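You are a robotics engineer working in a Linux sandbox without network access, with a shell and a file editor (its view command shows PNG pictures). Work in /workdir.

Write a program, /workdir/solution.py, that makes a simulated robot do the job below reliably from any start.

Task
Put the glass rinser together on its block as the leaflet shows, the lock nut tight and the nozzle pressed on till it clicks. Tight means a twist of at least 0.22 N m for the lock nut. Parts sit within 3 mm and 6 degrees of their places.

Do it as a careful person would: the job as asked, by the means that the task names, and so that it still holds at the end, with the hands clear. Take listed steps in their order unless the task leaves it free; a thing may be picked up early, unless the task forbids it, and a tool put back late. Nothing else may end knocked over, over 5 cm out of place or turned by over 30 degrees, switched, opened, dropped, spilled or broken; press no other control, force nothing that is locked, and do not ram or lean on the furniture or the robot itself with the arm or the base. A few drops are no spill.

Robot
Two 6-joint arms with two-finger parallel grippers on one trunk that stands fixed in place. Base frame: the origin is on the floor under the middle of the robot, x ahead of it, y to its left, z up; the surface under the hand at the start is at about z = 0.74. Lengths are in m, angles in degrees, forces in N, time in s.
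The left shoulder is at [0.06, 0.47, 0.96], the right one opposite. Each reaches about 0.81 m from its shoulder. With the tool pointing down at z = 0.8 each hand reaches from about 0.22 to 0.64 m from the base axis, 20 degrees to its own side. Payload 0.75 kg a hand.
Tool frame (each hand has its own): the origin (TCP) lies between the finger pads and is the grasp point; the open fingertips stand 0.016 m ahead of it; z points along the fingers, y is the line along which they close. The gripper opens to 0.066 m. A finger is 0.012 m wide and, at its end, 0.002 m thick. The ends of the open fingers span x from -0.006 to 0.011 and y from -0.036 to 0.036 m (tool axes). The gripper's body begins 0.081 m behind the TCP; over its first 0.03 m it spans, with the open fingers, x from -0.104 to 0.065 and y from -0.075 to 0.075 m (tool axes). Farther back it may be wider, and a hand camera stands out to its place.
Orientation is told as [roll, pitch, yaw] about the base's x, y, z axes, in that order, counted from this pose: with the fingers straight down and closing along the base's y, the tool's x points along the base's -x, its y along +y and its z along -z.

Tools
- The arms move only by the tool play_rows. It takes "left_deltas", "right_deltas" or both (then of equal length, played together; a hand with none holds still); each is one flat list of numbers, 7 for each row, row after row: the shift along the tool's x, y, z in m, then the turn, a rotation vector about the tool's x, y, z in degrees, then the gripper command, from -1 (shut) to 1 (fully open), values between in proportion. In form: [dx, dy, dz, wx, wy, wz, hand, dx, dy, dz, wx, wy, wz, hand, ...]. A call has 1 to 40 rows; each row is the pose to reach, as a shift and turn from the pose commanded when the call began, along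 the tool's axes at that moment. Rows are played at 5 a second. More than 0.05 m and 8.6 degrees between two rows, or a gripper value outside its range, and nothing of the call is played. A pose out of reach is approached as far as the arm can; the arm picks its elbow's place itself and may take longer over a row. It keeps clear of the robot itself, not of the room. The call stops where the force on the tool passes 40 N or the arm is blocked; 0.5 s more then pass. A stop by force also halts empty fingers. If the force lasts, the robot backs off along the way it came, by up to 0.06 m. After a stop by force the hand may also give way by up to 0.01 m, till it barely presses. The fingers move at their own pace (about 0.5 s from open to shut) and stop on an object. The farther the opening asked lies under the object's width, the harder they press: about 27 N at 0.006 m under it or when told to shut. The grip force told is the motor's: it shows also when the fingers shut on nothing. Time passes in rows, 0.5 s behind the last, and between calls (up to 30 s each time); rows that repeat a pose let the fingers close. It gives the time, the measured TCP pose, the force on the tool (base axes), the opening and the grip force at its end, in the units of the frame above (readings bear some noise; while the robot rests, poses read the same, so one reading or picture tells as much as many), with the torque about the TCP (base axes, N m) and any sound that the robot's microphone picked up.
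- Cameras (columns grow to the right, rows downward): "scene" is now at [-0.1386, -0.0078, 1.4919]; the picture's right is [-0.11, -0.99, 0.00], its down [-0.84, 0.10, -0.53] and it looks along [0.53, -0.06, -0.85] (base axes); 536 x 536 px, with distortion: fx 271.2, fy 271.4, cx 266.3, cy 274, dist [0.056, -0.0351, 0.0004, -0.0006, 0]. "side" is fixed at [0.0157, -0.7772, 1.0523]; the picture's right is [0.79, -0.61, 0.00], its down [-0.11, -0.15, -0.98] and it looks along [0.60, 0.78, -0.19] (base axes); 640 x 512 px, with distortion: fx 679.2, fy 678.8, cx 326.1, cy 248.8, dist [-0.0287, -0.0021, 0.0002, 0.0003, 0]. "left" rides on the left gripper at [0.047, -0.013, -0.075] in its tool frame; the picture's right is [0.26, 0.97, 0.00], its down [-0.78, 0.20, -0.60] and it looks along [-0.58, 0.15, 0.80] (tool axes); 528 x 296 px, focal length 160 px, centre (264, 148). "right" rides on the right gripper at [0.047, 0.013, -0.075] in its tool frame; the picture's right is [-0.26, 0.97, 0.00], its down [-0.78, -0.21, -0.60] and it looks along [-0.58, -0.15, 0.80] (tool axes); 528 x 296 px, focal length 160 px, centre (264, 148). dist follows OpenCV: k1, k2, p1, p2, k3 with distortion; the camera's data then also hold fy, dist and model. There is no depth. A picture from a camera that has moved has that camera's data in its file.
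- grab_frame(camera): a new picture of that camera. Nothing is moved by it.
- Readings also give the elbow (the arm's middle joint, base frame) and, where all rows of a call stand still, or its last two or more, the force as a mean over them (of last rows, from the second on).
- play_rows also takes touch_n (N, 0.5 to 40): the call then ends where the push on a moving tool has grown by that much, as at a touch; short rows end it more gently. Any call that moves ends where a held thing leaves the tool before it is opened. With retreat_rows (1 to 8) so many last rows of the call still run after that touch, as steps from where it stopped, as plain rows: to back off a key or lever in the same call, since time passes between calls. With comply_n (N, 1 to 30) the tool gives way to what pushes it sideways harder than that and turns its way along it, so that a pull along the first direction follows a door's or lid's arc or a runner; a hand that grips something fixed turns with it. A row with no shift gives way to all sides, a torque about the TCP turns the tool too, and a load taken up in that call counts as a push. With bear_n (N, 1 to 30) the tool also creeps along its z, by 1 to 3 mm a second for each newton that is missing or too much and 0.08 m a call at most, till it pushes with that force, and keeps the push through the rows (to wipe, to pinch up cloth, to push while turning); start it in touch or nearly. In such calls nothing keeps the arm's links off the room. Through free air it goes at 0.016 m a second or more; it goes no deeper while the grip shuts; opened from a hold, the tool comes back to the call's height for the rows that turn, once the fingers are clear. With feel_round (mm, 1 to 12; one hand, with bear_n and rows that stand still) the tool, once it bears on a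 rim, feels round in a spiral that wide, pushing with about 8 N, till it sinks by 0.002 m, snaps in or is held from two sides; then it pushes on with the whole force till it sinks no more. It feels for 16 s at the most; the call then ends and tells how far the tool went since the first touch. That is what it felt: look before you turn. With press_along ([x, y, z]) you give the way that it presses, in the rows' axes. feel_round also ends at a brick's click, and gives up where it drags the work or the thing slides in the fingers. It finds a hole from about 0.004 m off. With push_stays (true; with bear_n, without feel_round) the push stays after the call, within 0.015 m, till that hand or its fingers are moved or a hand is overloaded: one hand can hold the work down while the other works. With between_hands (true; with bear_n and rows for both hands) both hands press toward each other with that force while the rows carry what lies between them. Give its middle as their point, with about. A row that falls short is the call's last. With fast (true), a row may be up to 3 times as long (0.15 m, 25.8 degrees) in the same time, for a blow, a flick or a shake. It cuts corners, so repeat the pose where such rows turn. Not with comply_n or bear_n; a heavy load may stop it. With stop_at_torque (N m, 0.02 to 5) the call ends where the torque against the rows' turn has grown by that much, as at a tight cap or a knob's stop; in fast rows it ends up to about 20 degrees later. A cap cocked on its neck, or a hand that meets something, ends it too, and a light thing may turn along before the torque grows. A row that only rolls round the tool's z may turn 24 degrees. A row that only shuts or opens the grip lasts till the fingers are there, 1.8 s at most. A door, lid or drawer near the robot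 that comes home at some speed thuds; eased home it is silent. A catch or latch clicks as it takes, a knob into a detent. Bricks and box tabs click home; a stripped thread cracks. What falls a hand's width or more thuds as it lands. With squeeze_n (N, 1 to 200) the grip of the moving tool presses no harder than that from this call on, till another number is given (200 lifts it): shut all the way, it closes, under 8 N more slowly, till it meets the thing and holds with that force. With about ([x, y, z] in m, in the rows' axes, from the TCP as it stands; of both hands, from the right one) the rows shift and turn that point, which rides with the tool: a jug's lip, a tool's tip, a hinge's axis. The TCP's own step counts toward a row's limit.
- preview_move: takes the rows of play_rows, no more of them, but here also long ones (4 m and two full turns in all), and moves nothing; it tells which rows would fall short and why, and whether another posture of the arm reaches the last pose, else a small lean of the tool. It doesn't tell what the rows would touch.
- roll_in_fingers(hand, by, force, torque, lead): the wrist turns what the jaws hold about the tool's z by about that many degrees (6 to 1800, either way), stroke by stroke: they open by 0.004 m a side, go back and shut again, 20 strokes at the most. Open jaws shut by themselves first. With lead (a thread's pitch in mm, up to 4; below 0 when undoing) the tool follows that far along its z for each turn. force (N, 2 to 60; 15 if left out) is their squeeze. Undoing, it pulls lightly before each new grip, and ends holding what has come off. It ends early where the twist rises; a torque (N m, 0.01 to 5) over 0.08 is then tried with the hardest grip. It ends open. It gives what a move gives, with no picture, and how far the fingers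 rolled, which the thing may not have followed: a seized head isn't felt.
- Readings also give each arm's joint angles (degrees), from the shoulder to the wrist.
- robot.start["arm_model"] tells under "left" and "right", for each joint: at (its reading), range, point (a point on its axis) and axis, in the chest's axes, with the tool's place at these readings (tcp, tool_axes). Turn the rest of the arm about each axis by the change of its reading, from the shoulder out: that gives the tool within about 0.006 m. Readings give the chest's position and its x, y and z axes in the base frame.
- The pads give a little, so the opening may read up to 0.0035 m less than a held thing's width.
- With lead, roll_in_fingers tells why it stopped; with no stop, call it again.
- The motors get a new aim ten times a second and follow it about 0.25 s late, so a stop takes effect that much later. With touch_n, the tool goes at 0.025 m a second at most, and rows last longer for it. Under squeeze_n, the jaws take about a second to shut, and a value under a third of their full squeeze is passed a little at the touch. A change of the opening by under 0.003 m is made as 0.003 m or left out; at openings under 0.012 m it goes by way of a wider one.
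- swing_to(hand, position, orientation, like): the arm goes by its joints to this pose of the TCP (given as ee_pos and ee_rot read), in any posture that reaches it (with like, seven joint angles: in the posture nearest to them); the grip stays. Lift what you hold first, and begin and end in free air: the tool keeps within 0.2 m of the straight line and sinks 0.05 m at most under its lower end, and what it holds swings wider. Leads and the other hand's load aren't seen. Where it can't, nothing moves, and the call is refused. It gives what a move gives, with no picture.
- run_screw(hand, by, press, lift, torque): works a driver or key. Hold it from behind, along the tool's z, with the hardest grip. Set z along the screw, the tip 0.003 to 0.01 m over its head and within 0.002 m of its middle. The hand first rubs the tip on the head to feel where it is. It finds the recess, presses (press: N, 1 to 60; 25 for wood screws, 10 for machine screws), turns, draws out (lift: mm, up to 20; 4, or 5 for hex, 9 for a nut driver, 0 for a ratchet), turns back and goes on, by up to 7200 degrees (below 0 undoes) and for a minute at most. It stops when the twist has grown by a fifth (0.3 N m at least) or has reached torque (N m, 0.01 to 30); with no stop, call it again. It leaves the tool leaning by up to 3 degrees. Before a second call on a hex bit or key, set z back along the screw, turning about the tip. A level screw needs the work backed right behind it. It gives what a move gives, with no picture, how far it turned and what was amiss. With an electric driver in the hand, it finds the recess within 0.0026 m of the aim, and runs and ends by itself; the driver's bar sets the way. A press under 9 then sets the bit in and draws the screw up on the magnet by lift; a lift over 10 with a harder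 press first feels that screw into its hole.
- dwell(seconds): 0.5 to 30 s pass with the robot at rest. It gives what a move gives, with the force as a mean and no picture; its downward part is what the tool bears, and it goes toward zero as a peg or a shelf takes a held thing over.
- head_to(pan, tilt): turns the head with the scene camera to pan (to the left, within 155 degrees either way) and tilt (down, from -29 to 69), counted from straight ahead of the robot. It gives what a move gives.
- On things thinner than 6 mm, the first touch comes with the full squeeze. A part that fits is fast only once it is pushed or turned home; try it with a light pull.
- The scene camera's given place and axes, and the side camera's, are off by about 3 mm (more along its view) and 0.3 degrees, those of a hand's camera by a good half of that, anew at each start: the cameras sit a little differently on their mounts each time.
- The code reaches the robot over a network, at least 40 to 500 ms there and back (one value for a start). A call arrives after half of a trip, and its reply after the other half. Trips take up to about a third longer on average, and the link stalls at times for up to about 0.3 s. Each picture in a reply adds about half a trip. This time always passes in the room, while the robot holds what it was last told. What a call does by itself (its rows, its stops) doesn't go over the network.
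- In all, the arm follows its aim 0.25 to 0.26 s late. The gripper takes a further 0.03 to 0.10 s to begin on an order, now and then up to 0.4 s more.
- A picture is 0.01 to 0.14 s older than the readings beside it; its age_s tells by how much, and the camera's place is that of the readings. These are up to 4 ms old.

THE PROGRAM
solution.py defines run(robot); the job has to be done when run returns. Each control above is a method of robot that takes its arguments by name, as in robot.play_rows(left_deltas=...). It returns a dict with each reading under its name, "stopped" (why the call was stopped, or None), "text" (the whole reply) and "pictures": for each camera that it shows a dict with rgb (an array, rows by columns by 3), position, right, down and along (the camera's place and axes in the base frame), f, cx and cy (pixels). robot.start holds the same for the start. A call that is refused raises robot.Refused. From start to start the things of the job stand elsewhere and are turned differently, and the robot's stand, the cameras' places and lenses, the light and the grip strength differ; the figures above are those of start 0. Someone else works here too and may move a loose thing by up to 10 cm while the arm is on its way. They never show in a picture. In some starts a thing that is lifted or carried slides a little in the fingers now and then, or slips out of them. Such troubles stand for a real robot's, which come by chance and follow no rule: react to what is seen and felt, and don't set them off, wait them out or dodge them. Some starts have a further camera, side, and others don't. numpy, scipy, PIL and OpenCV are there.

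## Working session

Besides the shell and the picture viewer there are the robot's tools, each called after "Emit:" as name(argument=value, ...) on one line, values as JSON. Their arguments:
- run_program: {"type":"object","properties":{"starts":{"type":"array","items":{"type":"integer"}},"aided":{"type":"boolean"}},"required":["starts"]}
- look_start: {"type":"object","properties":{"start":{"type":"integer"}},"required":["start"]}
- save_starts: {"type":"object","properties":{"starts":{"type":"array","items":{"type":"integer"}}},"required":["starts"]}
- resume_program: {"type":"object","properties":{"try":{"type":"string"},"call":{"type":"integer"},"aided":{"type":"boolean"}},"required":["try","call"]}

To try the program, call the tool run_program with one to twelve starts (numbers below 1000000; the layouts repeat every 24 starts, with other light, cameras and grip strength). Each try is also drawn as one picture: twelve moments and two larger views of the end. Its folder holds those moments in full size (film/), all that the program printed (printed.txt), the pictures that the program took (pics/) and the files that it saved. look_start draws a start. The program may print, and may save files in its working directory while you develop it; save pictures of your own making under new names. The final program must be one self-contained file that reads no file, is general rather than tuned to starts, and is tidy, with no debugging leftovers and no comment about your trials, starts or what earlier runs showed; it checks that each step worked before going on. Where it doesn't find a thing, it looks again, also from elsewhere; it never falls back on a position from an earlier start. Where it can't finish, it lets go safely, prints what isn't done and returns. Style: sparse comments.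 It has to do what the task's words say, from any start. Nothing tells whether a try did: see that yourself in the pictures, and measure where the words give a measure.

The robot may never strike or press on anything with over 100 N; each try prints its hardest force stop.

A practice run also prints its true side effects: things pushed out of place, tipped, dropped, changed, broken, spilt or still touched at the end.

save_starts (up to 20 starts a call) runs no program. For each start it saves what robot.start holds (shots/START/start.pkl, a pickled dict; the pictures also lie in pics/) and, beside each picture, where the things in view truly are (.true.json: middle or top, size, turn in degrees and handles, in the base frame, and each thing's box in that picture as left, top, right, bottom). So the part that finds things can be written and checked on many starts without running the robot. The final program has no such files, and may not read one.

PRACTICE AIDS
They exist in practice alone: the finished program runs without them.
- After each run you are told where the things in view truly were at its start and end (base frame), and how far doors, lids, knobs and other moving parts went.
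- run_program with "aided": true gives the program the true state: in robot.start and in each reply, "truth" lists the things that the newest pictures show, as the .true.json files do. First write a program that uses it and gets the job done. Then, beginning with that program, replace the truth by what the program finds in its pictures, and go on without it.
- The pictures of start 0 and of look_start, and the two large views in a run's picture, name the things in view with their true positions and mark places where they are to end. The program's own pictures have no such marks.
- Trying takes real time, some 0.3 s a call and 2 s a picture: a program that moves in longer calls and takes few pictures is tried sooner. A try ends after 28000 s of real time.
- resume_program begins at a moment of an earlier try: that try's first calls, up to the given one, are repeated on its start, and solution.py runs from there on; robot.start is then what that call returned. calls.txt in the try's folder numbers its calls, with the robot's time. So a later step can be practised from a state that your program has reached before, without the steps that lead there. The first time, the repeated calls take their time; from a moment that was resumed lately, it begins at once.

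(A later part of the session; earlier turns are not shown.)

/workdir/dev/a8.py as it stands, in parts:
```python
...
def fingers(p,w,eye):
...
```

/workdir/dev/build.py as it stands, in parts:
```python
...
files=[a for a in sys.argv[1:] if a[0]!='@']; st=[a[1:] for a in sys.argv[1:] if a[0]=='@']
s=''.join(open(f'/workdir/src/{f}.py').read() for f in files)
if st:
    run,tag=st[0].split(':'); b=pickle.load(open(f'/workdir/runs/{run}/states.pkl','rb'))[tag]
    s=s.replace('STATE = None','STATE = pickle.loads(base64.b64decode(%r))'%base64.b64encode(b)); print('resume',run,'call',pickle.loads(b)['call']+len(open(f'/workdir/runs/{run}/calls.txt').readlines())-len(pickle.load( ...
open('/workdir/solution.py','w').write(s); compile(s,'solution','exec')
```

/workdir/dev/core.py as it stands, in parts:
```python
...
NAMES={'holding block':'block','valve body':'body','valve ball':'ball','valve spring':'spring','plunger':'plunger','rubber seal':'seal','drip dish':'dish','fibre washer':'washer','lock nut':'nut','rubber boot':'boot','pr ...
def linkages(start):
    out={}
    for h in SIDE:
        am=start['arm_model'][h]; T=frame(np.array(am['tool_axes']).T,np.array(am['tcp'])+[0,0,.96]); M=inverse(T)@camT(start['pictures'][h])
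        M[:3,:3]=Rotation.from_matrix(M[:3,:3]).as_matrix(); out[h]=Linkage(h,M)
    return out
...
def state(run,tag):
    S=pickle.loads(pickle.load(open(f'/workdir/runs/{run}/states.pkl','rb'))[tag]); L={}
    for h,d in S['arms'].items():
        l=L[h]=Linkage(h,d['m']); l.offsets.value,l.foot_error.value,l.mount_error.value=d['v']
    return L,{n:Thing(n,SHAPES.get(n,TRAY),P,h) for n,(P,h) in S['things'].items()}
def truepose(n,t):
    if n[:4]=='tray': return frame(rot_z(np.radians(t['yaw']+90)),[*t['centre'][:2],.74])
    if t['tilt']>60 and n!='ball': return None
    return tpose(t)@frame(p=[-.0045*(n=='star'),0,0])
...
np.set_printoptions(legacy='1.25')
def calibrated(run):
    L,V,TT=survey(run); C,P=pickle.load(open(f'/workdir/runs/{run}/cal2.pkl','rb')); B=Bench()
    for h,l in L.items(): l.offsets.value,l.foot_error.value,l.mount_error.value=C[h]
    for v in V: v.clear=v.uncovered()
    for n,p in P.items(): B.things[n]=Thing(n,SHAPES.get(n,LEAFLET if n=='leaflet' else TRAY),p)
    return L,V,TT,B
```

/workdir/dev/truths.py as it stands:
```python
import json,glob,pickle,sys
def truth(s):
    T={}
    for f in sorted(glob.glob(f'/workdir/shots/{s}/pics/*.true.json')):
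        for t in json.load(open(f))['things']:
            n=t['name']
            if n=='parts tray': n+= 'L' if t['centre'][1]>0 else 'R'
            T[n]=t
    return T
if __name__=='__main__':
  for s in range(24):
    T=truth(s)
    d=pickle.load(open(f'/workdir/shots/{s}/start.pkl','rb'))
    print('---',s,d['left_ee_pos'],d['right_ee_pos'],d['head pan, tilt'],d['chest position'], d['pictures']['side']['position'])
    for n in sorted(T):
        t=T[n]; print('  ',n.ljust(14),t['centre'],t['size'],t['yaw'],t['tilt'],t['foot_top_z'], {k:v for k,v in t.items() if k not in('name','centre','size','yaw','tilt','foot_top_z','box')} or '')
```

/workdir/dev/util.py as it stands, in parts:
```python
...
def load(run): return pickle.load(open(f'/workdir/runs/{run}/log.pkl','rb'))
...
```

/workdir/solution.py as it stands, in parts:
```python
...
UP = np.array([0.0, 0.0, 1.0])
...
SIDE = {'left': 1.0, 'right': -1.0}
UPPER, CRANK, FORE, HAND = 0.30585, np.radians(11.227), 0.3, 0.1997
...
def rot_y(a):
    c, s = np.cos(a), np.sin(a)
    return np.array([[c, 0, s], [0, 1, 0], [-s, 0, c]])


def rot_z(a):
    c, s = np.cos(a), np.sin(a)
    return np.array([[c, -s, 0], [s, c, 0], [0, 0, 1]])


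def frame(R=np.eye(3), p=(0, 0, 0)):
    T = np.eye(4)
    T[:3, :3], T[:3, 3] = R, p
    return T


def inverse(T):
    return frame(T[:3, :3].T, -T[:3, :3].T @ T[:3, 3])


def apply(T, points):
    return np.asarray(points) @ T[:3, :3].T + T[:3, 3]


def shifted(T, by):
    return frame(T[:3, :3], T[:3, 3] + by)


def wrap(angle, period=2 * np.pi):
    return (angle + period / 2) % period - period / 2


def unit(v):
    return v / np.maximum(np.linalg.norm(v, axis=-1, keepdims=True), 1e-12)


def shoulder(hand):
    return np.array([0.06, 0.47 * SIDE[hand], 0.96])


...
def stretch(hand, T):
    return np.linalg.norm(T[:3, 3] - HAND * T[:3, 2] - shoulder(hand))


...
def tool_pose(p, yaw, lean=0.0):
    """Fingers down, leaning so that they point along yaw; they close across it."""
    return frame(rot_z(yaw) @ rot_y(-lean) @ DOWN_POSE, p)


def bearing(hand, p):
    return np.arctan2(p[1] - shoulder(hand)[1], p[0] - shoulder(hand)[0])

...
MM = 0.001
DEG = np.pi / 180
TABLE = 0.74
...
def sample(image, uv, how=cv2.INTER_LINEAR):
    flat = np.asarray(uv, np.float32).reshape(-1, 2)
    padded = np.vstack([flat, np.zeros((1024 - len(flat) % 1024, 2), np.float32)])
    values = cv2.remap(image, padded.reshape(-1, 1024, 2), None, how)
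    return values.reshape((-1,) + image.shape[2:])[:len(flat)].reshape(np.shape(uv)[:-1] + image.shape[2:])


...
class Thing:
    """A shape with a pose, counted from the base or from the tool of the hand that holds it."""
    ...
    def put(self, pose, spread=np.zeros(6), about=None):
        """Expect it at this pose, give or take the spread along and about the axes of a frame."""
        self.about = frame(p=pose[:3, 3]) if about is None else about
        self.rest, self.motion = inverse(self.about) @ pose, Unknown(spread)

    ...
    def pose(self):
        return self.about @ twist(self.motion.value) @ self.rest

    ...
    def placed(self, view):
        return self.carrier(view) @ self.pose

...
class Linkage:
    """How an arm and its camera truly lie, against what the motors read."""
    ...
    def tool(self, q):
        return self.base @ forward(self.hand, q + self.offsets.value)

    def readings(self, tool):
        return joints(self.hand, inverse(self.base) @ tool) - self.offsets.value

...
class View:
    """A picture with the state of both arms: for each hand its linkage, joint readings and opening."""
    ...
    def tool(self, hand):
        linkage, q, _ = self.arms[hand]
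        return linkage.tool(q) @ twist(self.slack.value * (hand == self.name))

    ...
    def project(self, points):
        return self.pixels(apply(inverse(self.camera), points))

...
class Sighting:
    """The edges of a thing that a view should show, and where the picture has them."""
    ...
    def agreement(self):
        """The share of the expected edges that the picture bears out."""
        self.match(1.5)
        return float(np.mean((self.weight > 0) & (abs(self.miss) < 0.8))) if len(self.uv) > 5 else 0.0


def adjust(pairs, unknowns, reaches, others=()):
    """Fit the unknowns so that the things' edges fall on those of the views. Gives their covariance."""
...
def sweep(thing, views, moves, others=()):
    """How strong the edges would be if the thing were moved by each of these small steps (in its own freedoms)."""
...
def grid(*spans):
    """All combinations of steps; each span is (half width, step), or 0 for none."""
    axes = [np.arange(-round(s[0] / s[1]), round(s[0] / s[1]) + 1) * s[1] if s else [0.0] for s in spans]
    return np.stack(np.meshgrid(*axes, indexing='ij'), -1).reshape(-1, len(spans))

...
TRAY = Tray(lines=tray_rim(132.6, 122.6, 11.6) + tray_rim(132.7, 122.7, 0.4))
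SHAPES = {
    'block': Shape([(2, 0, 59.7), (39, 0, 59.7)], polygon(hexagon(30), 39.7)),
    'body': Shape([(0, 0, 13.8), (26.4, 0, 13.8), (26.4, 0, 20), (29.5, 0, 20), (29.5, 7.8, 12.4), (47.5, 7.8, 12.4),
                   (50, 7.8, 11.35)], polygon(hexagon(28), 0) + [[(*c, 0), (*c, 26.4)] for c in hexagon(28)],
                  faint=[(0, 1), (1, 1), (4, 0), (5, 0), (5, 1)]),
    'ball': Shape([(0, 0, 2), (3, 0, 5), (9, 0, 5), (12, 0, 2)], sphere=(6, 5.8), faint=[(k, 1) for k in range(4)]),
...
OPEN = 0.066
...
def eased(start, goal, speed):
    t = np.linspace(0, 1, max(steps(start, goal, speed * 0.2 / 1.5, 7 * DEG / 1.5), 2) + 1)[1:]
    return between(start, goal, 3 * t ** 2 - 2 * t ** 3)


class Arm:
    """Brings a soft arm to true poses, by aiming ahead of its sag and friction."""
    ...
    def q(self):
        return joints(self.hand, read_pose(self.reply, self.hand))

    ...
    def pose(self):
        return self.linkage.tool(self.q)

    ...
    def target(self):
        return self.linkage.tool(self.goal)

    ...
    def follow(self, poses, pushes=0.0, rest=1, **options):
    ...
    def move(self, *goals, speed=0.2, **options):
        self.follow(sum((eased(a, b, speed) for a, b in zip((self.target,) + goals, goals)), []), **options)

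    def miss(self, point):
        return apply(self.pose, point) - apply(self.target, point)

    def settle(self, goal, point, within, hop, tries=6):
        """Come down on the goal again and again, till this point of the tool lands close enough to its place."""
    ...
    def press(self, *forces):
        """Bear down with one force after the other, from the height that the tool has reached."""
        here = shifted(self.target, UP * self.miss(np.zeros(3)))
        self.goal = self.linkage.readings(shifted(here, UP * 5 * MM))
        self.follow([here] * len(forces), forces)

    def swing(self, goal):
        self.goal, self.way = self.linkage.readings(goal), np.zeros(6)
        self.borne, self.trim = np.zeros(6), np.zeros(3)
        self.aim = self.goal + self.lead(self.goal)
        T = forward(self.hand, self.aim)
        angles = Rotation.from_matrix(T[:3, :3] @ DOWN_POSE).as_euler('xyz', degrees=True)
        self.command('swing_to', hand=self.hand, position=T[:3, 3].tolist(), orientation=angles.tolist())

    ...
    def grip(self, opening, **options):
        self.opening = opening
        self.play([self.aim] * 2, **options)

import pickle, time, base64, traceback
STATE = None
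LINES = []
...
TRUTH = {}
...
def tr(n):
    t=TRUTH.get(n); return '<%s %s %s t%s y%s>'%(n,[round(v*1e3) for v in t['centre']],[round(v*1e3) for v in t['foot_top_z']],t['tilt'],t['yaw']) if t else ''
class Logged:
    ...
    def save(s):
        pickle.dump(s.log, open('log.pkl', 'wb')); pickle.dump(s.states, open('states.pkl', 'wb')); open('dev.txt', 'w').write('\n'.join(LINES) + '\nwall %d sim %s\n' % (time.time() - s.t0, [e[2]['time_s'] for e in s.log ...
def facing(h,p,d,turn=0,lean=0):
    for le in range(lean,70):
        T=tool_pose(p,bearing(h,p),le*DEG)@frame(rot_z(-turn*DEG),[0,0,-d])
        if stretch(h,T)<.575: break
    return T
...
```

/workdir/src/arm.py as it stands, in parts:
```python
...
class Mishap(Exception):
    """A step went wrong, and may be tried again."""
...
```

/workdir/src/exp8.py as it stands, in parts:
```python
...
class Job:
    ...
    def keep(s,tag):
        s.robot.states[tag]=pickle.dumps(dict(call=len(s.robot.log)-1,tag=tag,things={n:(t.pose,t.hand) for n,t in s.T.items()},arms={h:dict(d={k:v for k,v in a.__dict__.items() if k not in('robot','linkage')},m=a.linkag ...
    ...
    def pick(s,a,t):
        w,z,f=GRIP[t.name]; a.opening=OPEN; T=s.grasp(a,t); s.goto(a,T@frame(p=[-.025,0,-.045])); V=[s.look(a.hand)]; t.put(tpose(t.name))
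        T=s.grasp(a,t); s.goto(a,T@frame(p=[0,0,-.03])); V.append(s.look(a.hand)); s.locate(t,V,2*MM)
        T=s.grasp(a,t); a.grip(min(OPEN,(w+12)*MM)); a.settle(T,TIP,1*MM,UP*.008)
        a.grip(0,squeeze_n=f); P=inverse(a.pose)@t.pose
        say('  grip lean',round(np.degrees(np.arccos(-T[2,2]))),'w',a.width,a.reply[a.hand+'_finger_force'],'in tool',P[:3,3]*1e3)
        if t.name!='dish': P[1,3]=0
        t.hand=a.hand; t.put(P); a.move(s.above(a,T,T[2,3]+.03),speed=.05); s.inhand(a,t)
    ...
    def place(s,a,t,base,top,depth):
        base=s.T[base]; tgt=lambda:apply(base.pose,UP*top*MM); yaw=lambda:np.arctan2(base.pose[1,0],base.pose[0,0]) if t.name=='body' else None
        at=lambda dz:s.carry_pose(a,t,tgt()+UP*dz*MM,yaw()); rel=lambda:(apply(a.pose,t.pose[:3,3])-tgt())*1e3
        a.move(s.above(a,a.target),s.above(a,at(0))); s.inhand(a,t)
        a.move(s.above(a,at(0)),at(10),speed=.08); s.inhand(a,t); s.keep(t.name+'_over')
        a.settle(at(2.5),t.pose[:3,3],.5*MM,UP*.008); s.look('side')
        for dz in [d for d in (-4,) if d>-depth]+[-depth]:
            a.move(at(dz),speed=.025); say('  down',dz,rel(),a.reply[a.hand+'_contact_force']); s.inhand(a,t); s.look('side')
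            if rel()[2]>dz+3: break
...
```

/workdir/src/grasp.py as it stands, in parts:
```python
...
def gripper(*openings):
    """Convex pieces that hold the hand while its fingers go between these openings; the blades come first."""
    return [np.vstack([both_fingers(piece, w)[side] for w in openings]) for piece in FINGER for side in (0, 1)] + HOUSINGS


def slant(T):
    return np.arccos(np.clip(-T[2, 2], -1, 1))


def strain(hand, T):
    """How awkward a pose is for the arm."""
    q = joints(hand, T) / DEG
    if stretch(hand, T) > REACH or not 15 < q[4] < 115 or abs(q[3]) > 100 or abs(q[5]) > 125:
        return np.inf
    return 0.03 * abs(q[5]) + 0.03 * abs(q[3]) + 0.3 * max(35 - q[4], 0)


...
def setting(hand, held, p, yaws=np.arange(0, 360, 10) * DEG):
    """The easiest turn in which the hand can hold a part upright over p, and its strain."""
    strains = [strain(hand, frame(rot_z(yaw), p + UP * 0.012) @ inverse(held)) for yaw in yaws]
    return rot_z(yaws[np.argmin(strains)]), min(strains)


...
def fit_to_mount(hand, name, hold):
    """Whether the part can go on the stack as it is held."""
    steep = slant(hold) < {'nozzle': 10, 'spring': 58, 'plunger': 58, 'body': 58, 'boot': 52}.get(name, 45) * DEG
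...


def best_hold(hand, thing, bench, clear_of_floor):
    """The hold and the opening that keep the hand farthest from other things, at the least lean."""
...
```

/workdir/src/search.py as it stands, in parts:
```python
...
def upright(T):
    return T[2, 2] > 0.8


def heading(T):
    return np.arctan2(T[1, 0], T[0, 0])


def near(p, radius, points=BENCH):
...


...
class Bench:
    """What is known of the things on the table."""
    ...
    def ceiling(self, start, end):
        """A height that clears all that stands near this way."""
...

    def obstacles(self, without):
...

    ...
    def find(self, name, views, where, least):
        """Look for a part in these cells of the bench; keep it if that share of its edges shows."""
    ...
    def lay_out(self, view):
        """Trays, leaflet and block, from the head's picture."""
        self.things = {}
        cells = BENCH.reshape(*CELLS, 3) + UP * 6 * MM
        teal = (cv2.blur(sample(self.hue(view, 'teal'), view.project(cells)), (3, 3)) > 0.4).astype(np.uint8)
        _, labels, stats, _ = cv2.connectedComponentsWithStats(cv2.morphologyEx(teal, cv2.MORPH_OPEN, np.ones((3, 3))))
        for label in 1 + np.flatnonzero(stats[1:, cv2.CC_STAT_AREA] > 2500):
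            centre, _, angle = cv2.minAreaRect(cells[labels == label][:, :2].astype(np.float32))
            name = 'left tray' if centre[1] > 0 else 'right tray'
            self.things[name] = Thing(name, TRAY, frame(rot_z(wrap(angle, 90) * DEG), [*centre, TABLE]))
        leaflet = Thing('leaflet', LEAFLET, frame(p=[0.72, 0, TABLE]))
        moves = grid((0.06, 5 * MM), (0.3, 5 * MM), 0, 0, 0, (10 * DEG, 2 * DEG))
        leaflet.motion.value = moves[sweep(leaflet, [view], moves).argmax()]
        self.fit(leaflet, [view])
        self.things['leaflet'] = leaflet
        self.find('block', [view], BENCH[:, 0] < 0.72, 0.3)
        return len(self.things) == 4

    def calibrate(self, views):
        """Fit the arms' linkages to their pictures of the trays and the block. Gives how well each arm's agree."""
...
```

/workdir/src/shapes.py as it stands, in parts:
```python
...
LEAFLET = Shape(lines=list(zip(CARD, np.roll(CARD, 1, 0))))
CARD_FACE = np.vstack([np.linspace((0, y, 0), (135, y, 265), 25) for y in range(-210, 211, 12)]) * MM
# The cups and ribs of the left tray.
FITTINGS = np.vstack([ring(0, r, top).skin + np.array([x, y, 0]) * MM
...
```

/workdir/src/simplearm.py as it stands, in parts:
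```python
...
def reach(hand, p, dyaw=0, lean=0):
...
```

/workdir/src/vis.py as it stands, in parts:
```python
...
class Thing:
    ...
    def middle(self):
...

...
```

```bash
cd /workdir/src; cat > job.py <<'E'

# ---------------------------------------------------------------- the job
# Where a hand looks from its tray's middle (forward, outward), from how far, with what turn and lean.
TRAY_LOOKS = [(-0.14, 0.13, 0.2, 0, 0), (-0.04, 0.15, 0.18, -35, 0), (-0.04, 0.04, 0.22, -10, 15),
              (0, 0, 0.17, 20, 0), (-0.1, -0.02, 0.17, 45, 0)]
NUT_SEAT, PITCH, TIGHT = 67 * MM, 2 * MM, 0.33


class Stuck(Exception):
    """The job cannot go on."""


class Job:
    def __init__(self, robot):
        self.robot, self.bench = robot, Bench()
        self.arms = {hand: Arm(robot, hand) for hand in SIDE}
        self.arm, self.held, self.stack_views = self.arms['left'], None, []
        self.home, self.bore, self.tries = None, 0.0, 0

    # ------------------------------------------------------------ moving and looking
    def look(self, camera=None):
        camera = camera or self.arm.hand
        picture = self.robot.grab_frame(camera=camera)['pictures'][camera]
        return View(camera, picture, {hand: (arm.linkage, arm.q, arm.width) for hand, arm in self.arms.items()})

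    def lifted(self, T, height):
        """The pose raised till the hand and its load are over that height, and drawn back into reach."""
        points = gripper(self.arm.opening) + ([apply(self.held.pose, self.held.shape.skin)] if self.held else [])
        T = shifted(T, UP * max(height - apply(T, np.vstack(points))[:, 2].min(), 0))
        while stretch(self.arm.hand, T) > REACH + 6 * MM:
            T = shifted(T, 2 * MM * unit(shoulder(self.arm.hand) - T[:3, 3] + HAND * T[:3, 2]) * [1, 1, 0])
        return T

    def travel(self, goal):
        arm = self.arm
        height = self.bench.ceiling(arm.target[:3, 3], goal[:3, 3]) + 0.02
        up, over = self.lifted(arm.target, height), self.lifted(goal, height)
        first, last = arm.linkage.readings(up), arm.linkage.readings(over)
        t = np.linspace(0, 1, int(max(np.linalg.norm((over - up)[:3, 3]) / 0.027, abs(last - first).max() / 5 / DEG)) + 3)
        way = [self.lifted(frame(arm.linkage.tool(first + s * (last - first))[:3, :3], (up + s * (over - up))[:3, 3]), height)
               for s in (3 * t ** 2 - 2 * t ** 3)[1:]]
        arm.follow(eased(arm.target, up, 0.15) + way + eased(over, goal, 0.1))

    def look_at(self, p, distance, turn=0, lean=0):
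        T = facing(self.arm.hand, p, distance, turn * DEG * SIDE[self.arm.hand], lean * DEG)
        self.travel(self.lifted(T, self.bench.ceiling(p, T[:3, 3]) + 0.02))
        return self.look()

    def rest_pose(self, hand):
        return tool_pose([0.33, 0.47 * SIDE[hand], 0.93], 0)

    def park(self):
        self.travel(self.rest_pose(self.arm.hand))

    def use(self, hand):
        if hand != self.arm.hand:
            self.park()
            self.arm, self.stack_views = self.arms[hand], []

    def nearer_hand(self, p):
        return 'left' if p[1] > 0 else 'right'

    def survey(self):
        bench, views = self.bench, []
        for hand, arm in self.arms.items():
            arm.swing(self.rest_pose(hand))
        self.robot.head_to(pan=(0, 12, -12)[self.tries % 3], tilt=52 - 2 * self.tries)
        if not bench.lay_out(self.look('scene')):
            raise Mishap('the trays and the block were not found')
        for hand in ('right', 'left'):
            self.use(hand)
            views += [self.look_at(bench[hand + ' tray'].pose[:3, 3] + [x, y * SIDE[hand], 0], far, turn + 7 * self.tries, lean)
                      for x, y, far, turn, lean in TRAY_LOOKS]
            views += [self.look_at(bench['block'].middle, 0.15, -25, 10), self.look_at(STATION, 0.13, 50)]
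            bench.hue(views[-1], 'teal')
        quality = bench.calibrate(views)
        say('calibrated', np.array(quality) * 100, *[np.degrees(a.linkage.offsets.value) for a in self.arms.values()])  # dev
        if min(quality) < 0.6:
            for arm in self.arms.values():
                arm.linkage = Linkage(arm.hand, arm.linkage.told_mount)
            raise Mishap('the hand cameras do not agree with the arms')
        for name in COLOURS:
            if name in PARTS:
                hand = PARTS[name].hand
                side = SIDE[hand] * (BENCH[:, 1] - bench['block'].middle[1]) > -0.07
                bench.find(name, [view for view in views if view.name == hand], side, 0.4)
                report(bench, name)  # dev
        marks = [t for t in bench if t.name not in ('leaflet', 'spring', 'nozzle', 'plunger', 'star')]
        for mark in marks:
            mark.put(mark.pose, [4 * MM, 4 * MM, 0, 0, 0, 2 * DEG])
        unknowns = [u for arm in self.arms.values() for u in (arm.linkage.offsets, arm.linkage.foot_error)]
        adjust(list(product(views, marks)), unknowns + [mark.motion for mark in marks], (2, 1.5, 1.2), bench)
        self.home = bench['block'].pose[:3, 3]

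    def recheck(self, views, but):
        """Keep up with loose parts that have been moved."""
        bench = self.bench
        for name in COLOURS:
            if name != but and name not in bench.stack and name in bench.things:
                shown = [view for view in views if Sighting(view, bench[name], bench).share > 0.7]
                place = bench[name].middle
                if shown and near(place, 0.15, bench[but].middle) and bench.fit(bench[name], shown) < 0.4:
                    bench.find(name, views, near(place, 0.13), 0.5)
                    say('  moved?', name); report(bench, name)  # dev

    def inspect(self, name):
        """Look at a part from close by, where it was last seen."""
        place = self.bench[name].middle
        far = 0.08 + 1.3 * SHAPES[name].radius
        views = [self.look_at(place, far, turn + 10 * self.tries) for turn in (-40, 25)]
        found = self.bench.find(name, views, near(place, 0.025), 0.5)
        report(self.bench, name)  # dev
        if found:
            self.recheck(views, name)
            return views
        if self.bench.find(name, views, near(place, 0.15), 0.45) is None:
            self.search(name, place)

    def search(self, name, place):
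        """Look over the table from other places, the nearest first."""
        spots = [np.array([x, y, TABLE]) for x in (0.3, 0.42, 0.54) for y in np.arange(-0.5, 0.51, 0.2)]
        for spot in sorted(spots, key=lambda p: np.linalg.norm(p - place + [0.04, 0, 0])):
            self.use(self.nearer_hand(spot))
            views = [self.look_at(spot, 0.17, turn + 10 * self.tries) for turn in (-30, 30)]
            found = self.bench.find(name, views, near(spot, 0.22), 0.5)
            say('  search', spot * 1e3); report(self.bench, name)  # dev
            if found:
                return
        raise Stuck(f'the {name} is nowhere to be seen')

    def approach(self, name, hand):
        """Find a loose thing with the hand that is to take it. Gives the close views of it."""
        for _ in range(5):
            if name not in self.bench.things:
                self.search(name, self.bench[hand + ' tray'].middle)
            place = self.bench[name].middle
            self.use(hand if near(shoulder(hand), 0.62, place) else self.nearer_hand(place))
            views = self.inspect(name)
            if views:
                return views
        raise Mishap(f'the {name} was not found')

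    # ------------------------------------------------------------ the block
    def fetch_block(self):
        """Draw the block by its pocket to where both hands reach straight down on it."""
        for _ in range(4):
            self.approach('block', self.nearer_hand(self.home))
            arm, start = self.arm, self.bench['block'].pose[:3, 3]
            if near(STATION, 0.012, start):
                return
            corner = np.array([STATION[0], start[1], TABLE])
            way = np.vstack([np.linspace(start, corner, 20), np.linspace(corner, STATION, 10)])
            loose = [t for t in self.bench if t.name in PARTS and near(t.middle, t.shape.radius + 0.067, way).any()]
            if loose:
                self.pick(loose[0].name)
                self.set_aside()
                continue
            stops = [start, corner + 0.014 * unit(corner - start)]
            if not near(STATION, 0.008, corner):
                stops += [corner, STATION + 0.012 * unit(STATION - corner)]
            poses = [facing(arm.hand, p + UP * 0.038, 8 * MM) for p in stops]
            arm.opening = 0.01
            self.travel(shifted(poses[0], UP * 0.02))
            arm.move(poses[0], speed=0.04)
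            arm.move(*poses[1:], speed=0.08)
            eased_off = shifted(arm.pose, 4 * MM * unit(stops[-2] - stops[-1]))
            arm.move(eased_off, shifted(eased_off, UP * 0.03), speed=0.06)
            arm.opening = OPEN
        raise Mishap('the block does not come along')

    def shove(self, start, end):
        """Push the block by its side, between the open fingers."""
        way = unit(end - start)
        poses = [facing(self.arm.hand, p + UP * 0.016, TIP[2], lean=30 * DEG, yaw=np.arctan2(way[1], way[0]))
                 for p in (start - 0.08 * way, start - 0.055 * way, end - 0.052 * way, end - 0.085 * way)]
        self.travel(poses[0])
        self.arm.move(*poses[1:], speed=0.04)

    def return_block(self):
        start = self.bench['nut'].pose[:3, 3] * [1, 1, 0] + UP * TABLE
        corner = np.array([start[0], self.home[1], TABLE])
        if not near(corner, 0.012, start):
            self.use('right' if corner[1] > start[1] else 'left')
            self.shove(start, corner)
        self.use(self.nearer_hand(self.home))
        self.look(); say('  corner', corner * 1e3, tr('block'), tr('nut'))  # dev
        self.shove(corner, self.home - [0.01, 0, 0])
        self.look(); say('  home', self.home * 1e3, tr('block'), tr('nut'))  # dev

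    # ------------------------------------------------------------ carrying
    def pick(self, name):
        part, bench = PARTS[name], self.bench
        views = self.approach(name, part.hand)
        arm, thing = self.arm, bench[name]
        hold, arm.opening = best_hold(arm.hand, thing, bench, (1.5 - 0.5 * self.tries) * MM)
        self.travel(shifted(thing.pose @ hold, UP * 0.025))
        views.append(self.look())
        edges = bench.fit(thing, views[-1:], 2 * MM, rise=0)
        say('  over', name, edges, off(thing))  # dev
        if edges < 0.4:
            raise Mishap(f'the {name} has been moved')
        goal = thing.pose @ hold
        arm.settle(goal, TIP, MM, UP * 0.008, tries=4)
        edges = bench.fit(thing, [self.look()], 2 * MM, rise=0)
        say('  at', name, edges, off(thing))  # dev
        arm.grip(0, squeeze_n=part.squeeze)
        say('  grip', arm.width / MM, arm.reply[arm.hand + '_finger_force'])  # dev
        if not 0.75 * part.width - 1.5 < arm.width / MM < part.width + 2.5:
            raise Mishap(f'the {name} is not in the fingers')
        missed = apply(inverse(arm.pose), apply(thing.pose @ hold, PAD)) - PAD
        thing.put(shifted(inverse(hold), missed * [1, 0, 1]))
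        thing.hand, self.held = arm.hand, thing
        arm.move(shifted(goal, UP * 0.025), speed=0.05)
        self.check_hold()

    def check_hold(self):
        """See how the part lies in the fingers."""
        thing, view = self.held, self.look()
        if self.arm.width / MM < 0.6 * PARTS[thing.name].width - 1:
            raise Mishap(f'the {thing.name} has slipped out')
        droops = thing.name == 'dish'
        spread = [2 * MM, 0.4 * MM, MM, (4 if droops else 1) * DEG, (2 if thing.name == 'nozzle' else 5) * DEG,
                  2 * DEG * (thing.name in ('body', 'star', 'dish'))]
        if thing.name == 'ball':
            spread[3:] = 0, 0, 0
        before = thing.pose
        for wide in (1, 3):
            thing.put(before, np.multiply(spread, wide), frame(p=PAD))
            moves = grid((2.5 * MM * wide, 0.6 * MM), 0, (2 * MM * wide, MM), (8 * DEG, 0.7 * DEG) if droops else 0,
                         (8 * DEG * wide, 2 * DEG) if thing.name == 'star' or wide > 1 and spread[4] else 0, 0)
            thing.motion.value = moves[sweep(thing, [view], moves, self.bench).argmax()]
            adjust([(view, thing)], [thing.motion], (3, 2, 1.5, 1.2), self.bench)
            edges = agreement(thing, [view], self.bench)
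            say('  in hand', thing.motion.value * np.r_[[1e3] * 3, [57.3] * 3], edges, off(thing, view))  # dev
            if edges > 0.45:
                break
        return view

    def let_go(self):
        arm, thing = self.arm, self.held
        if thing:
            thing.hand, self.held = None, None
            thing.put(arm.pose @ thing.pose)
        if arm.opening == 0:
            arm.grip(np.clip(arm.width + 0.01, 0.014, OPEN))
        arm.move(self.lifted(arm.target, self.bench.ceiling(arm.target[:3, 3], arm.target[:3, 3]) + 0.012), speed=0.06)
        arm.opening = OPEN

    def set_aside(self):
        """Put the part down on the free table: upright if the hold allows it, else with its top toward the arm."""
        arm, thing = self.arm, self.held
        others = self.bench.obstacles(thing)
        spot = max((np.array([0.34, y * SIDE[arm.hand], TABLE]) for y in (0.17, 0.21, 0.25, 0.29, 0.33)),
                   key=lambda p: min(np.linalg.norm((others - p)[:, :2], axis=1).min(), 0.06))
        tilt = 0 if slant(inverse(thing.pose)) < 40 * DEG or thing.name not in LYING else LYING[thing.name] * DEG
        poses = [frame(rot_z(bearing(arm.hand, spot)) @ rot_y(-tilt) @ rot_z(yaw), spot) @ inverse(thing.pose)
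                 for yaw in np.arange(0, 360, 5) * DEG]
        T = min(poses, key=lambda T: strain(arm.hand, T) + slant(T) / DEG)
        T = shifted(T, UP * (TABLE + MM - apply(T, np.vstack(gripper(arm.width) + [apply(thing.pose, thing.shape.skin)]))[:, 2].min()))
        self.travel(shifted(T, UP * 0.01))
        arm.move(T, speed=0.03)
        self.let_go()

    # ------------------------------------------------------------ the stack
    def view_stack(self):
        """Look down on the stack, and bring what is on it up to date."""
        bench = self.bench
        axis = bench[[name for name in ('block', 'body', 'nut') if name in bench.stack][-1]].pose[:3, 3]
        T = self.lifted(facing(self.arm.hand, axis, 0), bench.ceiling(axis, axis) + 0.02)
        self.stack_views = []
        for ahead in (0.038, 0):
            self.travel(self.lifted(T @ frame(p=[-ahead, 0, 0]), 0))
            self.stack_views.append(self.look())
        for name in bench.stack:
            if name not in ('ball', 'spring') and max(Sighting(v, bench[name], bench).share for v in self.stack_views) > 0.15:
                edges = bench.fit(bench[name], self.stack_views, 3 * MM, 0, 3 * DEG * (name in ('plunger', 'star')))
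                say('  stack', name, edges, off(bench[name]))  # dev

    def seated(self, name):
        """Whether the part is to be seen in its place."""
        bench, part = self.bench, PARTS[name]
        last_seen = bench.things.get(name)
        foot = bench[part.on].pose @ frame(p=UP * (TABLE + part.seat * MM - bench[part.on].pose[2, 3]))
        turn = heading(last_seen.pose if name == 'star' and last_seen else foot)
        thing = bench.things[name] = Thing(name, SHAPES[name], frame(rot_z(turn), foot[:3, 3]))
        bench.stack.append(name)
        self.view_stack()
        views = self.stack_views
        if name in ('body', 'ball', 'spring'):
            mouth = apply(bench['body'].pose, grid((3 * MM, MM), (3 * MM, MM), 0) + UP * 0.049)
            red, green, _ = np.mean([np.log(sample(v.rgb, v.project(mouth)) / bench.whites[v.name] + 6) for v in views], (0, 1))
            say('  bore', float(red - green), 'before', float(self.bore))  # dev
        if name in ('ball', 'spring'):
            there = (red - green - self.bore) * (1 if name == 'ball' else -1) > 0.08
        else:
            seat = thing.pose
            thing.put(seat, np.ones(6))
            moves = grid((1.5 * MM, 0.5 * MM), (1.5 * MM, 0.5 * MM), (18 * MM, MM), 0, 0, 0)
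            thing.motion.value = moves[sweep(thing, views, moves, bench).argmax()]
            edges = bench.fit(thing, views, MM, 2 * MM, 3 * DEG)
            high = thing.pose[2, 3] - seat[2, 3]
            say('  SEATED?', name, 'edges', edges, 'high', high / MM, off(thing))  # dev
            thing.put(seat)
            there = agreement(thing, views, bench) > 0.3
        if there and name in ('body', 'ball'):
            self.bore = red - green
        if not there:
            bench.stack.pop()
            bench.things[name] = last_seen or thing
        return there

    def insert(self):
        arm, thing, bench = self.arm, self.held, self.bench
        part, base = PARTS[thing.name], bench[PARTS[thing.name].on]
        entry = TABLE + part.entry * MM

        def on_axis(z):
            return apply(base.pose, UP * (z - base.pose[2, 3]))

        def at(z):
            """The tool's pose that has the part's foot there, upright."""
            R = turn @ rot_z(-heading(inverse(thing.pose) @ first) * (thing.name != 'body'))
            return frame(R, on_axis(z)) @ inverse(thing.pose)

        first = thing.pose
        yaws = heading(base.pose) + np.arange(0, 360, 60 if thing.name == 'body' else 10) * DEG
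        turn, _ = setting(arm.hand, first, on_axis(entry), yaws)
        top = max(entry, base.pose[2, 3] + base.shape.height)
        self.travel(self.lifted(at(top), bench.ceiling(base.middle, base.middle) + 0.012))
        self.check_hold()
        arm.move(at(top + 0.01), speed=0.06)
        for z in sorted({round(top, 3), round(entry, 3)}, reverse=True):
            view = self.check_hold()
            probe = Thing(base.name, base.shape, base.pose); say('  base shift', bench.fit(probe, [view], 2 * MM, 0), (probe.pose - base.pose)[:2, 3] / MM)  # dev
            arm.settle(at(z + 2.5 * MM), thing.pose[:3, 3], 0.5 * MM, UP * 0.006)
        for depth in sorted({min(4, part.depth), part.depth}):
            arm.move(at(entry - depth * MM), speed=0.025)
            self.check_hold()
            short = apply(arm.pose, thing.pose[:3, 3])[2] - (entry - depth * MM)
            say('  down', depth, 'short', short / MM, arm.miss(PAD) / MM, arm.reply[arm.hand + '_contact_force'])  # dev
            if short > 3 * MM and depth == 4:
                raise Mishap(f'the {thing.name} catches on the {base.name}')

    def mount(self, name):
        if not self.held:
            self.use(PARTS[name].hand)
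            if self.tries and self.seated(name):
                return
            if not self.stack_views:
                self.view_stack()
            self.pick(name)
        while not fit_to_mount(self.arm.hand, name, inverse(self.held.pose)):
            self.set_aside()
            raise Mishap(f'the {name} had to be taken anew')
        self.keep(name + '_held')  # dev
        self.insert()
        if name == 'nozzle':
            self.click()
        self.let_go()
        if not self.seated(name):
            raise Mishap(f'the {name} is not in its place')

    # ------------------------------------------------------------ nut and nozzle
    def straddle(self, p, roll, opening, within):
        """Bring the fingertips down on both sides of p, with the wrist at this roll."""
        arm = self.arm
        arm.opening = opening
        arm.roll(roll - arm.goal[5], 110 * DEG)
        arm.settle(tool_pose(p + UP * TIP[2], bearing(arm.hand, p) - roll), TIP * UP, within, UP * 0.008)

    def grip_nut(self, roll):
        arm, nut = self.arm, self.bench['nut']
        arm.grip(0.058)
        arm.roll(roll - arm.goal[5], 110 * DEG)
        edges = self.bench.fit(nut, [self.look()], 4 * MM, 0.3 * MM)
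        say('  nut', edges, off(nut))  # dev
        p = nut.pose[:3, 3]
        self.straddle(np.r_[p[:2], max(p[2], TABLE + NUT_SEAT) + 2.5 * MM], roll, 0.058, 0.8 * MM)
        arm.grip(0, squeeze_n=200)
        if not 0.033 < arm.width < 0.0385:
            raise Mishap('the nut is not in the fingers')

    def over_nut(self):
        p = self.bench['nut'].pose[:3, 3]
        self.travel(tool_pose(p + UP * (TIP[2] + 8 * MM), bearing(self.arm.hand, p)))

    def screw(self):
        self.use('left')
        arm, nut, idle = self.arm, self.bench['nut'], []
        self.over_nut()
        for _ in range(10):
            self.grip_nut(-150 * DEG)
            arm.roll(300 * DEG, 45 * DEG, stop_at_torque=0.15)
            stiff = arm.reply['stopped'] or idle and arm.twist > np.median(idle) + 0.15
            say('  stroke', arm.q[5] / DEG, arm.twist, arm.width / MM, arm.reply['stopped'])  # dev
            idle += [] if stiff else [arm.twist]
            sunk = min(PITCH * (arm.q[5] / DEG + 150) / 360, nut.pose[2, 3] - TABLE - NUT_SEAT)
            nut.put(shifted(nut.pose, -UP * sunk))
            if stiff:
                self.recover()
                self.over_nut()
                if self.tighten(np.median(idle or [0.1])):
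                    self.let_go()
                    nut.put(shifted(nut.pose, UP * (TABLE + NUT_SEAT - nut.pose[2, 3])))
                    self.view_stack()
                    return
        raise Mishap('the nut does not get tight')

    def tighten(self, idle):
        """Turn in small steps, bearing down so that the block does not turn along."""
        arm, twists = self.arm, [0]
        self.grip_nut(-90 * DEG)
        arm.press(5, 10, 15)
        while min(twists[-2:]) < TIGHT and len(twists) < (35 if max(twists) > 0.15 else 20):
            arm.roll((2 if max(twists) > 0.12 else 5) * DEG, 10 * DEG)
            twists.append(arm.twist - idle)
        self.look(); say('  twists', np.array(twists) * 100, 'idle', idle, tr('nut'), tr('body'), tr('block'))  # dev
        arm.roll(-DEG, 10 * DEG)
        arm.press(10, 0, -3)
        return min(twists[-2:]) >= TIGHT

    def click(self):
        arm, nozzle = self.arm, self.held
        foot = nozzle.pose[:3, 3]
        arm.move(shifted(arm.target, (self.bench['nut'].pose[:3, 3] - apply(arm.target, foot)) * [1, 1, 0]), speed=0.01)
        self.keep('click')  # dev
        for force in range(2, 21, 2):
            arm.trim = np.clip(arm.trim - 0.5 * (arm.miss(foot) * [1, 1, 0]) @ rot_z(arm.goal[0]), -8 * MM, 8 * MM)
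            arm.press(force, force)
            clicked, high = 'heard' in arm.reply['text'], apply(arm.pose, foot)[2] - TABLE - PARTS['nozzle'].seat * MM
            self.look(); say('  press', force, 'high', high / MM, arm.miss(foot) / MM, arm.reply[arm.hand + '_contact_force'], tr('nozzle'), tr('plunger'))  # dev
            if clicked or high < -3 * MM:
                break
        arm.press(force / 2, 0, -3)
        if not clicked:
            raise Mishap('the nozzle has not clicked')

    def straighten(self):
        """Pressing may leave the plunger leaning in its bore; stand it up by the nozzle."""
        for _ in range(4):
            axis = self.bench['nut'].pose[:3, 3]
            say('  lean', (self.bench['nozzle'].middle - axis)[:2] / MM)  # dev
            if near(axis, MM, self.bench['nozzle'].middle):
                return
            p = np.r_[axis[:2], TABLE + 0.109]
            self.travel(tool_pose(p + UP * 0.04, bearing(self.arm.hand, p)))
            for roll in (0, 90 * DEG):
                self.straddle(p, roll, 0.03, 0.4 * MM)
                self.arm.grip(0, squeeze_n=15)
                self.arm.press(4, 8, 8)
                self.arm.press(4, 0, -3)
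                self.arm.grip(0.03)
            self.let_go()
            self.view_stack()

    # ------------------------------------------------------------ the whole
    def recover(self):
        """Get clear after a mishap, with the part if it is still held."""
        arm = self.arm
        if self.held and arm.width / MM > 0.6 * PARTS[self.held.name].width - 1:
            arm.move(self.lifted(arm.target, self.bench.ceiling(arm.target[:3, 3], arm.target[:3, 3]) + 0.012), speed=0.06)
        else:
            self.let_go()
        arm.swing(shifted(arm.target, UP * 0.008))

    def attempt(self, step, *arguments):
        for self.tries in range(5):
            try:
                if self.tries:
                    self.recover()
                return step(*arguments)
            except (Mishap, self.robot.Refused) as mishap:
                reason = str(mishap)
                say('MISHAP', reason)  # dev
        raise Stuck(reason)

    def steps(self):
        yield 'find the parts', self.survey
        yield 'bring the block within reach', self.fetch_block
        for name in PARTS:
            yield f'fit the {name}', self.mount, name
            if name == 'nut':
                yield 'tighten the nut', self.screw
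        yield 'stand the nozzle upright', self.straighten
        yield 'put the block back', self.return_block

    def leave(self):
        if self.held:
            self.set_aside()
        self.let_go()
        self.park()


def run(robot):
    job = Job(robot)
    todo = list(job.steps())
    todo = job.resume(todo)  # dev
    try:
        while todo:
            job.keep(todo[0][0])  # dev
            job.attempt(*todo[0][1:])
            todo.pop(0)
    except Stuck as reason:
        print(f'Stopped: {reason}. Not done: ' + ', '.join(step[0] for step in todo))
    try:
        job.attempt(job.leave)
    except Stuck as reason:
        print(f'The hand is not parked: {reason}')
E
cat > devtail.py <<'E'

# dev tail
def off(t, view=None):
    P = t.placed(view) if view else t.pose; T = TRUTH.get(t.name)
    if not T: return ''
    m = apply(P, UP * t.shape.height / 2 + [.0045 * (t.name == 'star'), 0, 0]); s = 'at %s err %s tilt %.0f/%s' % (np.round(np.array(T['centre']) * 1e3).astype(int), ((m - T['centre']) * 1e3).round(1), np.degrees(np.arccos(np.clip(P[2, 2], -1, 1))), T['tilt'])
    return s + (' yawerr %.0f' % wrap(heading(P) / DEG - T['yaw'], 60) if t.name in HEXAGONS else '')
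def report(b, n):
    say('  found' if n in b.things else '  NOT found', n, off(b[n]) if n in b.things else tr(n), *['%d,%d%s' % (e * 100, c * 100, '' if upright(t.pose) else 'L') for e, c, t in sorted(b.tried, key=lambda x: -x[0] ** 2 * x[1])[:3]])
def _keep(s, tag):
    tag = tag.replace('fit the ', '').replace(' ', '_'); s.robot.note['tag'] = tag; b = s.bench
    while tag in s.robot.states: tag += '+'
    s.robot.states[tag] = pickle.dumps(dict(call=len(s.robot.log) - 1, tag=tag, things={t.name: (t.pose, t.hand) for t in b}, whites=b.whites, stack=b.stack, hand=s.arm.hand, truth=TRUTH,
        job={k: v for k, v in s.__dict__.items() if k not in ('robot', 'bench', 'arms', 'arm', 'held', 'stack_views')},
        arms={h: dict(d={k: v for k, v in a.__dict__.items() if k not in ('robot', 'linkage')}, m=a.linkage.told_mount, v=[a.linkage.offsets.value, a.linkage.foot_error.value, a.linkage.mount_error.value]) for h, a in s.arms.items()}))
    say('STATE', tag, len(s.robot.log) - 1, 't', s.arm.reply['time_s']); s.robot.save()
    if tag == UNTIL: raise SystemExit
def _restore(s, S):
    b = s.bench; TRUTH.update(S['truth'])
    for h, d in S['arms'].items():
        a = s.arms[h]; a.__dict__.update(d['d']); a.linkage = l = Linkage(h, d['m']); l.offsets.value, l.foot_error.value, l.mount_error.value = d['v']
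    for n, (P, h) in S['things'].items():
        t = b.things[n] = Thing(n, SHAPES.get(n, LEAFLET if n == 'leaflet' else TRAY), P, h)
        if h: s.held = t
    b.whites, b.stack, s.arm = S['whites'], S['stack'], s.arms[S['hand']]; s.__dict__.update(S['job'])
def _resume(s, todo):
    global JOB
    JOB = s
    if not STATE: return todo
    _restore(s, STATE); tag = STATE['tag'].rstrip('+').replace('_held', '').replace('click', 'nozzle')
    return todo[[t[0].replace('fit the ', '').replace(' ', '_') for t in todo].index(tag):]
Job.keep, Job.resume = _keep, _resume
if STATE:
    def _arm(s, robot, hand): s.robot, s.hand = robot, hand
    Arm.__init__ = _arm
UNTIL = None
_run = run
def run(robot):
    robot = Logged(robot)
    try:
        _run(robot)
    except SystemExit: pass
    except Exception: say(traceback.format_exc()); print('CRASH')
    finally: robot.save()
E
cat > ../dev/mk.py <<'E'
import sys,pickle,base64
# mk.py [@run:tag] [until=tag] [+extra]
files='kin vis shapes search arm grasp devlog job devtail'.split()+[a[1:] for a in sys.argv[1:] if a[0]=='+']
s=''.join(open(f'/workdir/src/{f}.py').read() for f in files)
for a in sys.argv[1:]:
    if a[0]=='@':
        run,tag=a[1:].split(':'); b=pickle.load(open(f'/workdir/runs/{run}/states.pkl','rb'))[tag]
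        s=s.replace('STATE = None','STATE = pickle.loads(base64.b64decode(%r))'%base64.b64encode(b)); print('resume',run,'call',pickle.loads(b)['call']+len(open(f'/workdir/runs/{run}/calls.txt').readlines())-len(pickle.load(open(f'/workdir/runs/{run}/log.pkl','rb')))+1)
    if a.startswith('until='): s=s.replace('UNTIL = None','UNTIL = %r'%a[6:])
open('/workdir/solution.py','w').write(s); compile(s,'solution','exec')
E
python3 ../dev/mk.py
cat > ../dev/d9.py <<'E'
from core import *
import time
say=lambda *a:print(*[np.round(x,1) if not isinstance(x,str) else '' for x in a],end=' ')
for f in('arm','grasp'): exec(open(f'/workdir/src/{f}.py').read())
for s in map(int,sys.argv[1:]):
    TT={NAMES[k]:v for k,v in truths.truth(s).items() if k in NAMES}; B=Bench()
    yL=TT['seal']['centre'][1]-.002
    B.things['left tray']=Thing('left tray',TRAY,frame(p=[.538,yL,.74])); B.things['right tray']=Thing('right tray',TRAY,truepose('tray',TT['trayR'])); B.things['leaflet']=Thing('leaflet',LEAFLET,frame(p=[.70,yL-.18,.74]))
    for n,t in TT.items():
        if n in SHAPES:
            P=truepose(n,t)
            if P is None: P=frame(rot_z(np.radians(t['yaw']))@rot_y(np.pi/2),t['centre'])@frame(p=-UP*SHAPES[n].height/2)
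            B.things[n]=Thing(n,SHAPES[n],P)
    B['block'].put(frame(p=STATION))
    for n,p in PARTS.items():
        if n not in B.things: continue
        t0=time.time(); print(s,n.ljust(8),end=' '); h,o=best_hold(p.hand,B[n],B,1.5*MM); print(fit_to_mount(p.hand,n,h),round(time.time()-t0,1)); del B.things[n]
E
cd ../dev; python3 d9.py 2 7 14 17
```

```text
2 body      0.0  25.4 0.0 0.0 0.0 37.0 [-0. -0. 37.] True 0.5
2 ball      0.0  10.6 0.0 0.0 -0.9 24.0 [-0.  0.  6.] True 0.4
2 spring    0.1  17.7 0.0 0.0 4.6 24.0 [-0.  0. 12.] True 0.5
2 plunger   4.9  17.0 16.0 16.0 1.6 21.0 [-0. -0. 45.] True 0.4
2 seal      0.6  5.4 0.0 0.0 -18.8 62.0 [-0.   0.   1.5] True 0.4
2 dish      1.0  6.0 0.0 0.0 33.3 16.0 [ 61.3 -10.8  10. ] True 0.3
2 washer    1.9  5.2 0.0 0.0 63.1 52.0 [0. 0. 1.] True 0.3
2 nut       0.0  10.4 0.0 0.0 0.0 50.0 [0. 0. 7.] True 0.3
2 boot      2.4  10.4 8.0 8.0 1.0 39.0 [ 0. -0.  9.] True 0.3
2 star      1.6  27.2 4.0 4.0 -11.6 19.0 [-18.6  13.5   2. ] True 0.1
2 nozzle    0.1  27.7 0.0 0.0 3.2 29.0 [-0.  0.  9.] True 0.4
7 body      0.1  25.4 0.0 0.0 -1.7 37.0 [-0.  0. 37.] True 0.3
7 ball      26.2  1.8 12.0 12.0 75.5 24.0 [-2.4 -0.   6.8] True 1.2
7 spring    47.6  5.2 0.0 90.0 -18.3 19.0 [ 0. -0. 12.] False 0.6
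7 plunger   0.0  33.4 0.0 0.0 1.5 21.0 [ 0.  0. 45.] True 0.4
7 seal      1.0  5.4 0.0 0.0 -33.2 62.0 [-0.   0.   1.5] True 0.4
7 dish      0.0  5.1 0.0 0.0 -0.5 16.0 [61.3 10.8 10. ] True 0.3
7 washer    7.0  5.5 16.0 16.0 60.2 52.0 [-0. -0.  1.] True 0.3
7 nut       0.1  5.5 0.0 0.0 2.5 50.0 [0. 0. 7.] True 0.3
7 boot      0.1  14.0 0.0 0.0 -1.8 39.0 [0. 0. 9.] True 0.3
7 star      0.7  27.8 0.0 0.0 -22.2 19.0 [-18.6  13.5   2. ] True 0.1
7 nozzle    0.1  28.8 0.0 0.0 -2.1 29.0 [-0.  0.  9.] True 0.4
14 body      0.1  26.6 0.0 0.0 2.0 37.0 [-0.  0. 37.] True 0.3
14 ball      0.1  15.6 0.0 0.0 -3.4 24.0 [-0. -0.  6.] True 0.4
14 spring    0.1  11.2 0.0 0.0 4.7 24.0 [ 0.  0. 12.] True 0.3
14 plunger   34.0  11.5 36.2 55.0 50.7 21.0 [-3.7  0.  45. ] True 0.4
14 seal      0.6  5.4 0.0 0.0 -18.8 62.0 [-0.   0.   1.5] True 0.4
14 dish      0.7  5.8 0.0 0.0 23.9 16.0 [62.2  0.  10. ] True 0.3
14 washer    1.9  5.2 0.0 0.0 63.1 52.0 [0. 0. 1.] True 0.4
14 nut       2.4  5.6 8.0 8.0 0.9 50.0 [-0.  0.  7.] True 0.3
14 boot      0.1  11.5 0.0 0.0 3.3 39.0 [ 0. -0.  9.] True 0.3
14 star      1.5  28.0 4.0 4.0 -10.2 19.0 [-18.6  13.5   2. ] True 0.1
14 nozzle    0.1  27.6 0.0 0.0 4.6 29.0 [-0.  0.  9.] True 0.3
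17 body      0.1  30.9 0.0 0.0 -2.0 37.0 [-0.  0. 37.] True 0.5
17 ball      0.1  14.7 0.0 0.0 3.2 24.0 [ 0. -0.  6.] True 0.5
17 spring    6.5  4.5 12.0 12.0 72.1 24.0 [ 0. -0. 12.] True 0.5
17 plunger   12.7  23.3 40.0 40.0 -5.1 21.0 [ 0. -0. 45.] True 0.5
17 seal      1.0  5.4 0.0 0.0 -33.2 62.0 [-0.   0.   1.5] True 0.5
17 dish      0.0  5.2 0.0 0.0 0.1 16.0 [61.3 10.8 10. ] True 0.4
17 washer    7.0  5.5 16.0 16.0 60.2 52.0 [-0. -0.  1.] True 0.4
17 nut       5.0  20.1 16.0 16.0 5.1 50.0 [-0.   0.   7.2] True 0.3
17 boot      1.6  6.1 0.0 0.0 52.2 39.0 [-0.  0.  9.] True 0.3
17 star      0.6  28.4 0.0 0.0 -21.6 19.0 [-18.6  13.5   2. ] True 0.1
17 nozzle    0.0  29.1 0.0 0.0 -1.2 29.0 [-0.  0.  9.] True 0.3
```

```bash
cd /workdir/src; python3 - <<'E'
s=open('job.py').read()
s=s.replace('''            R = turn @ rot_z(-heading(inverse(thing.pose) @ first) * (thing.name != 'body'))
            return frame(R, on_axis(z))''','''            return frame(turn, on_axis(z))''').replace("        first = thing.pose\n","").replace("setting(arm.hand, first,","setting(arm.hand, thing.pose,")
open('job.py','w').write(s)
E
python3 ../dev/mk.py
```

```text
(no output)
```

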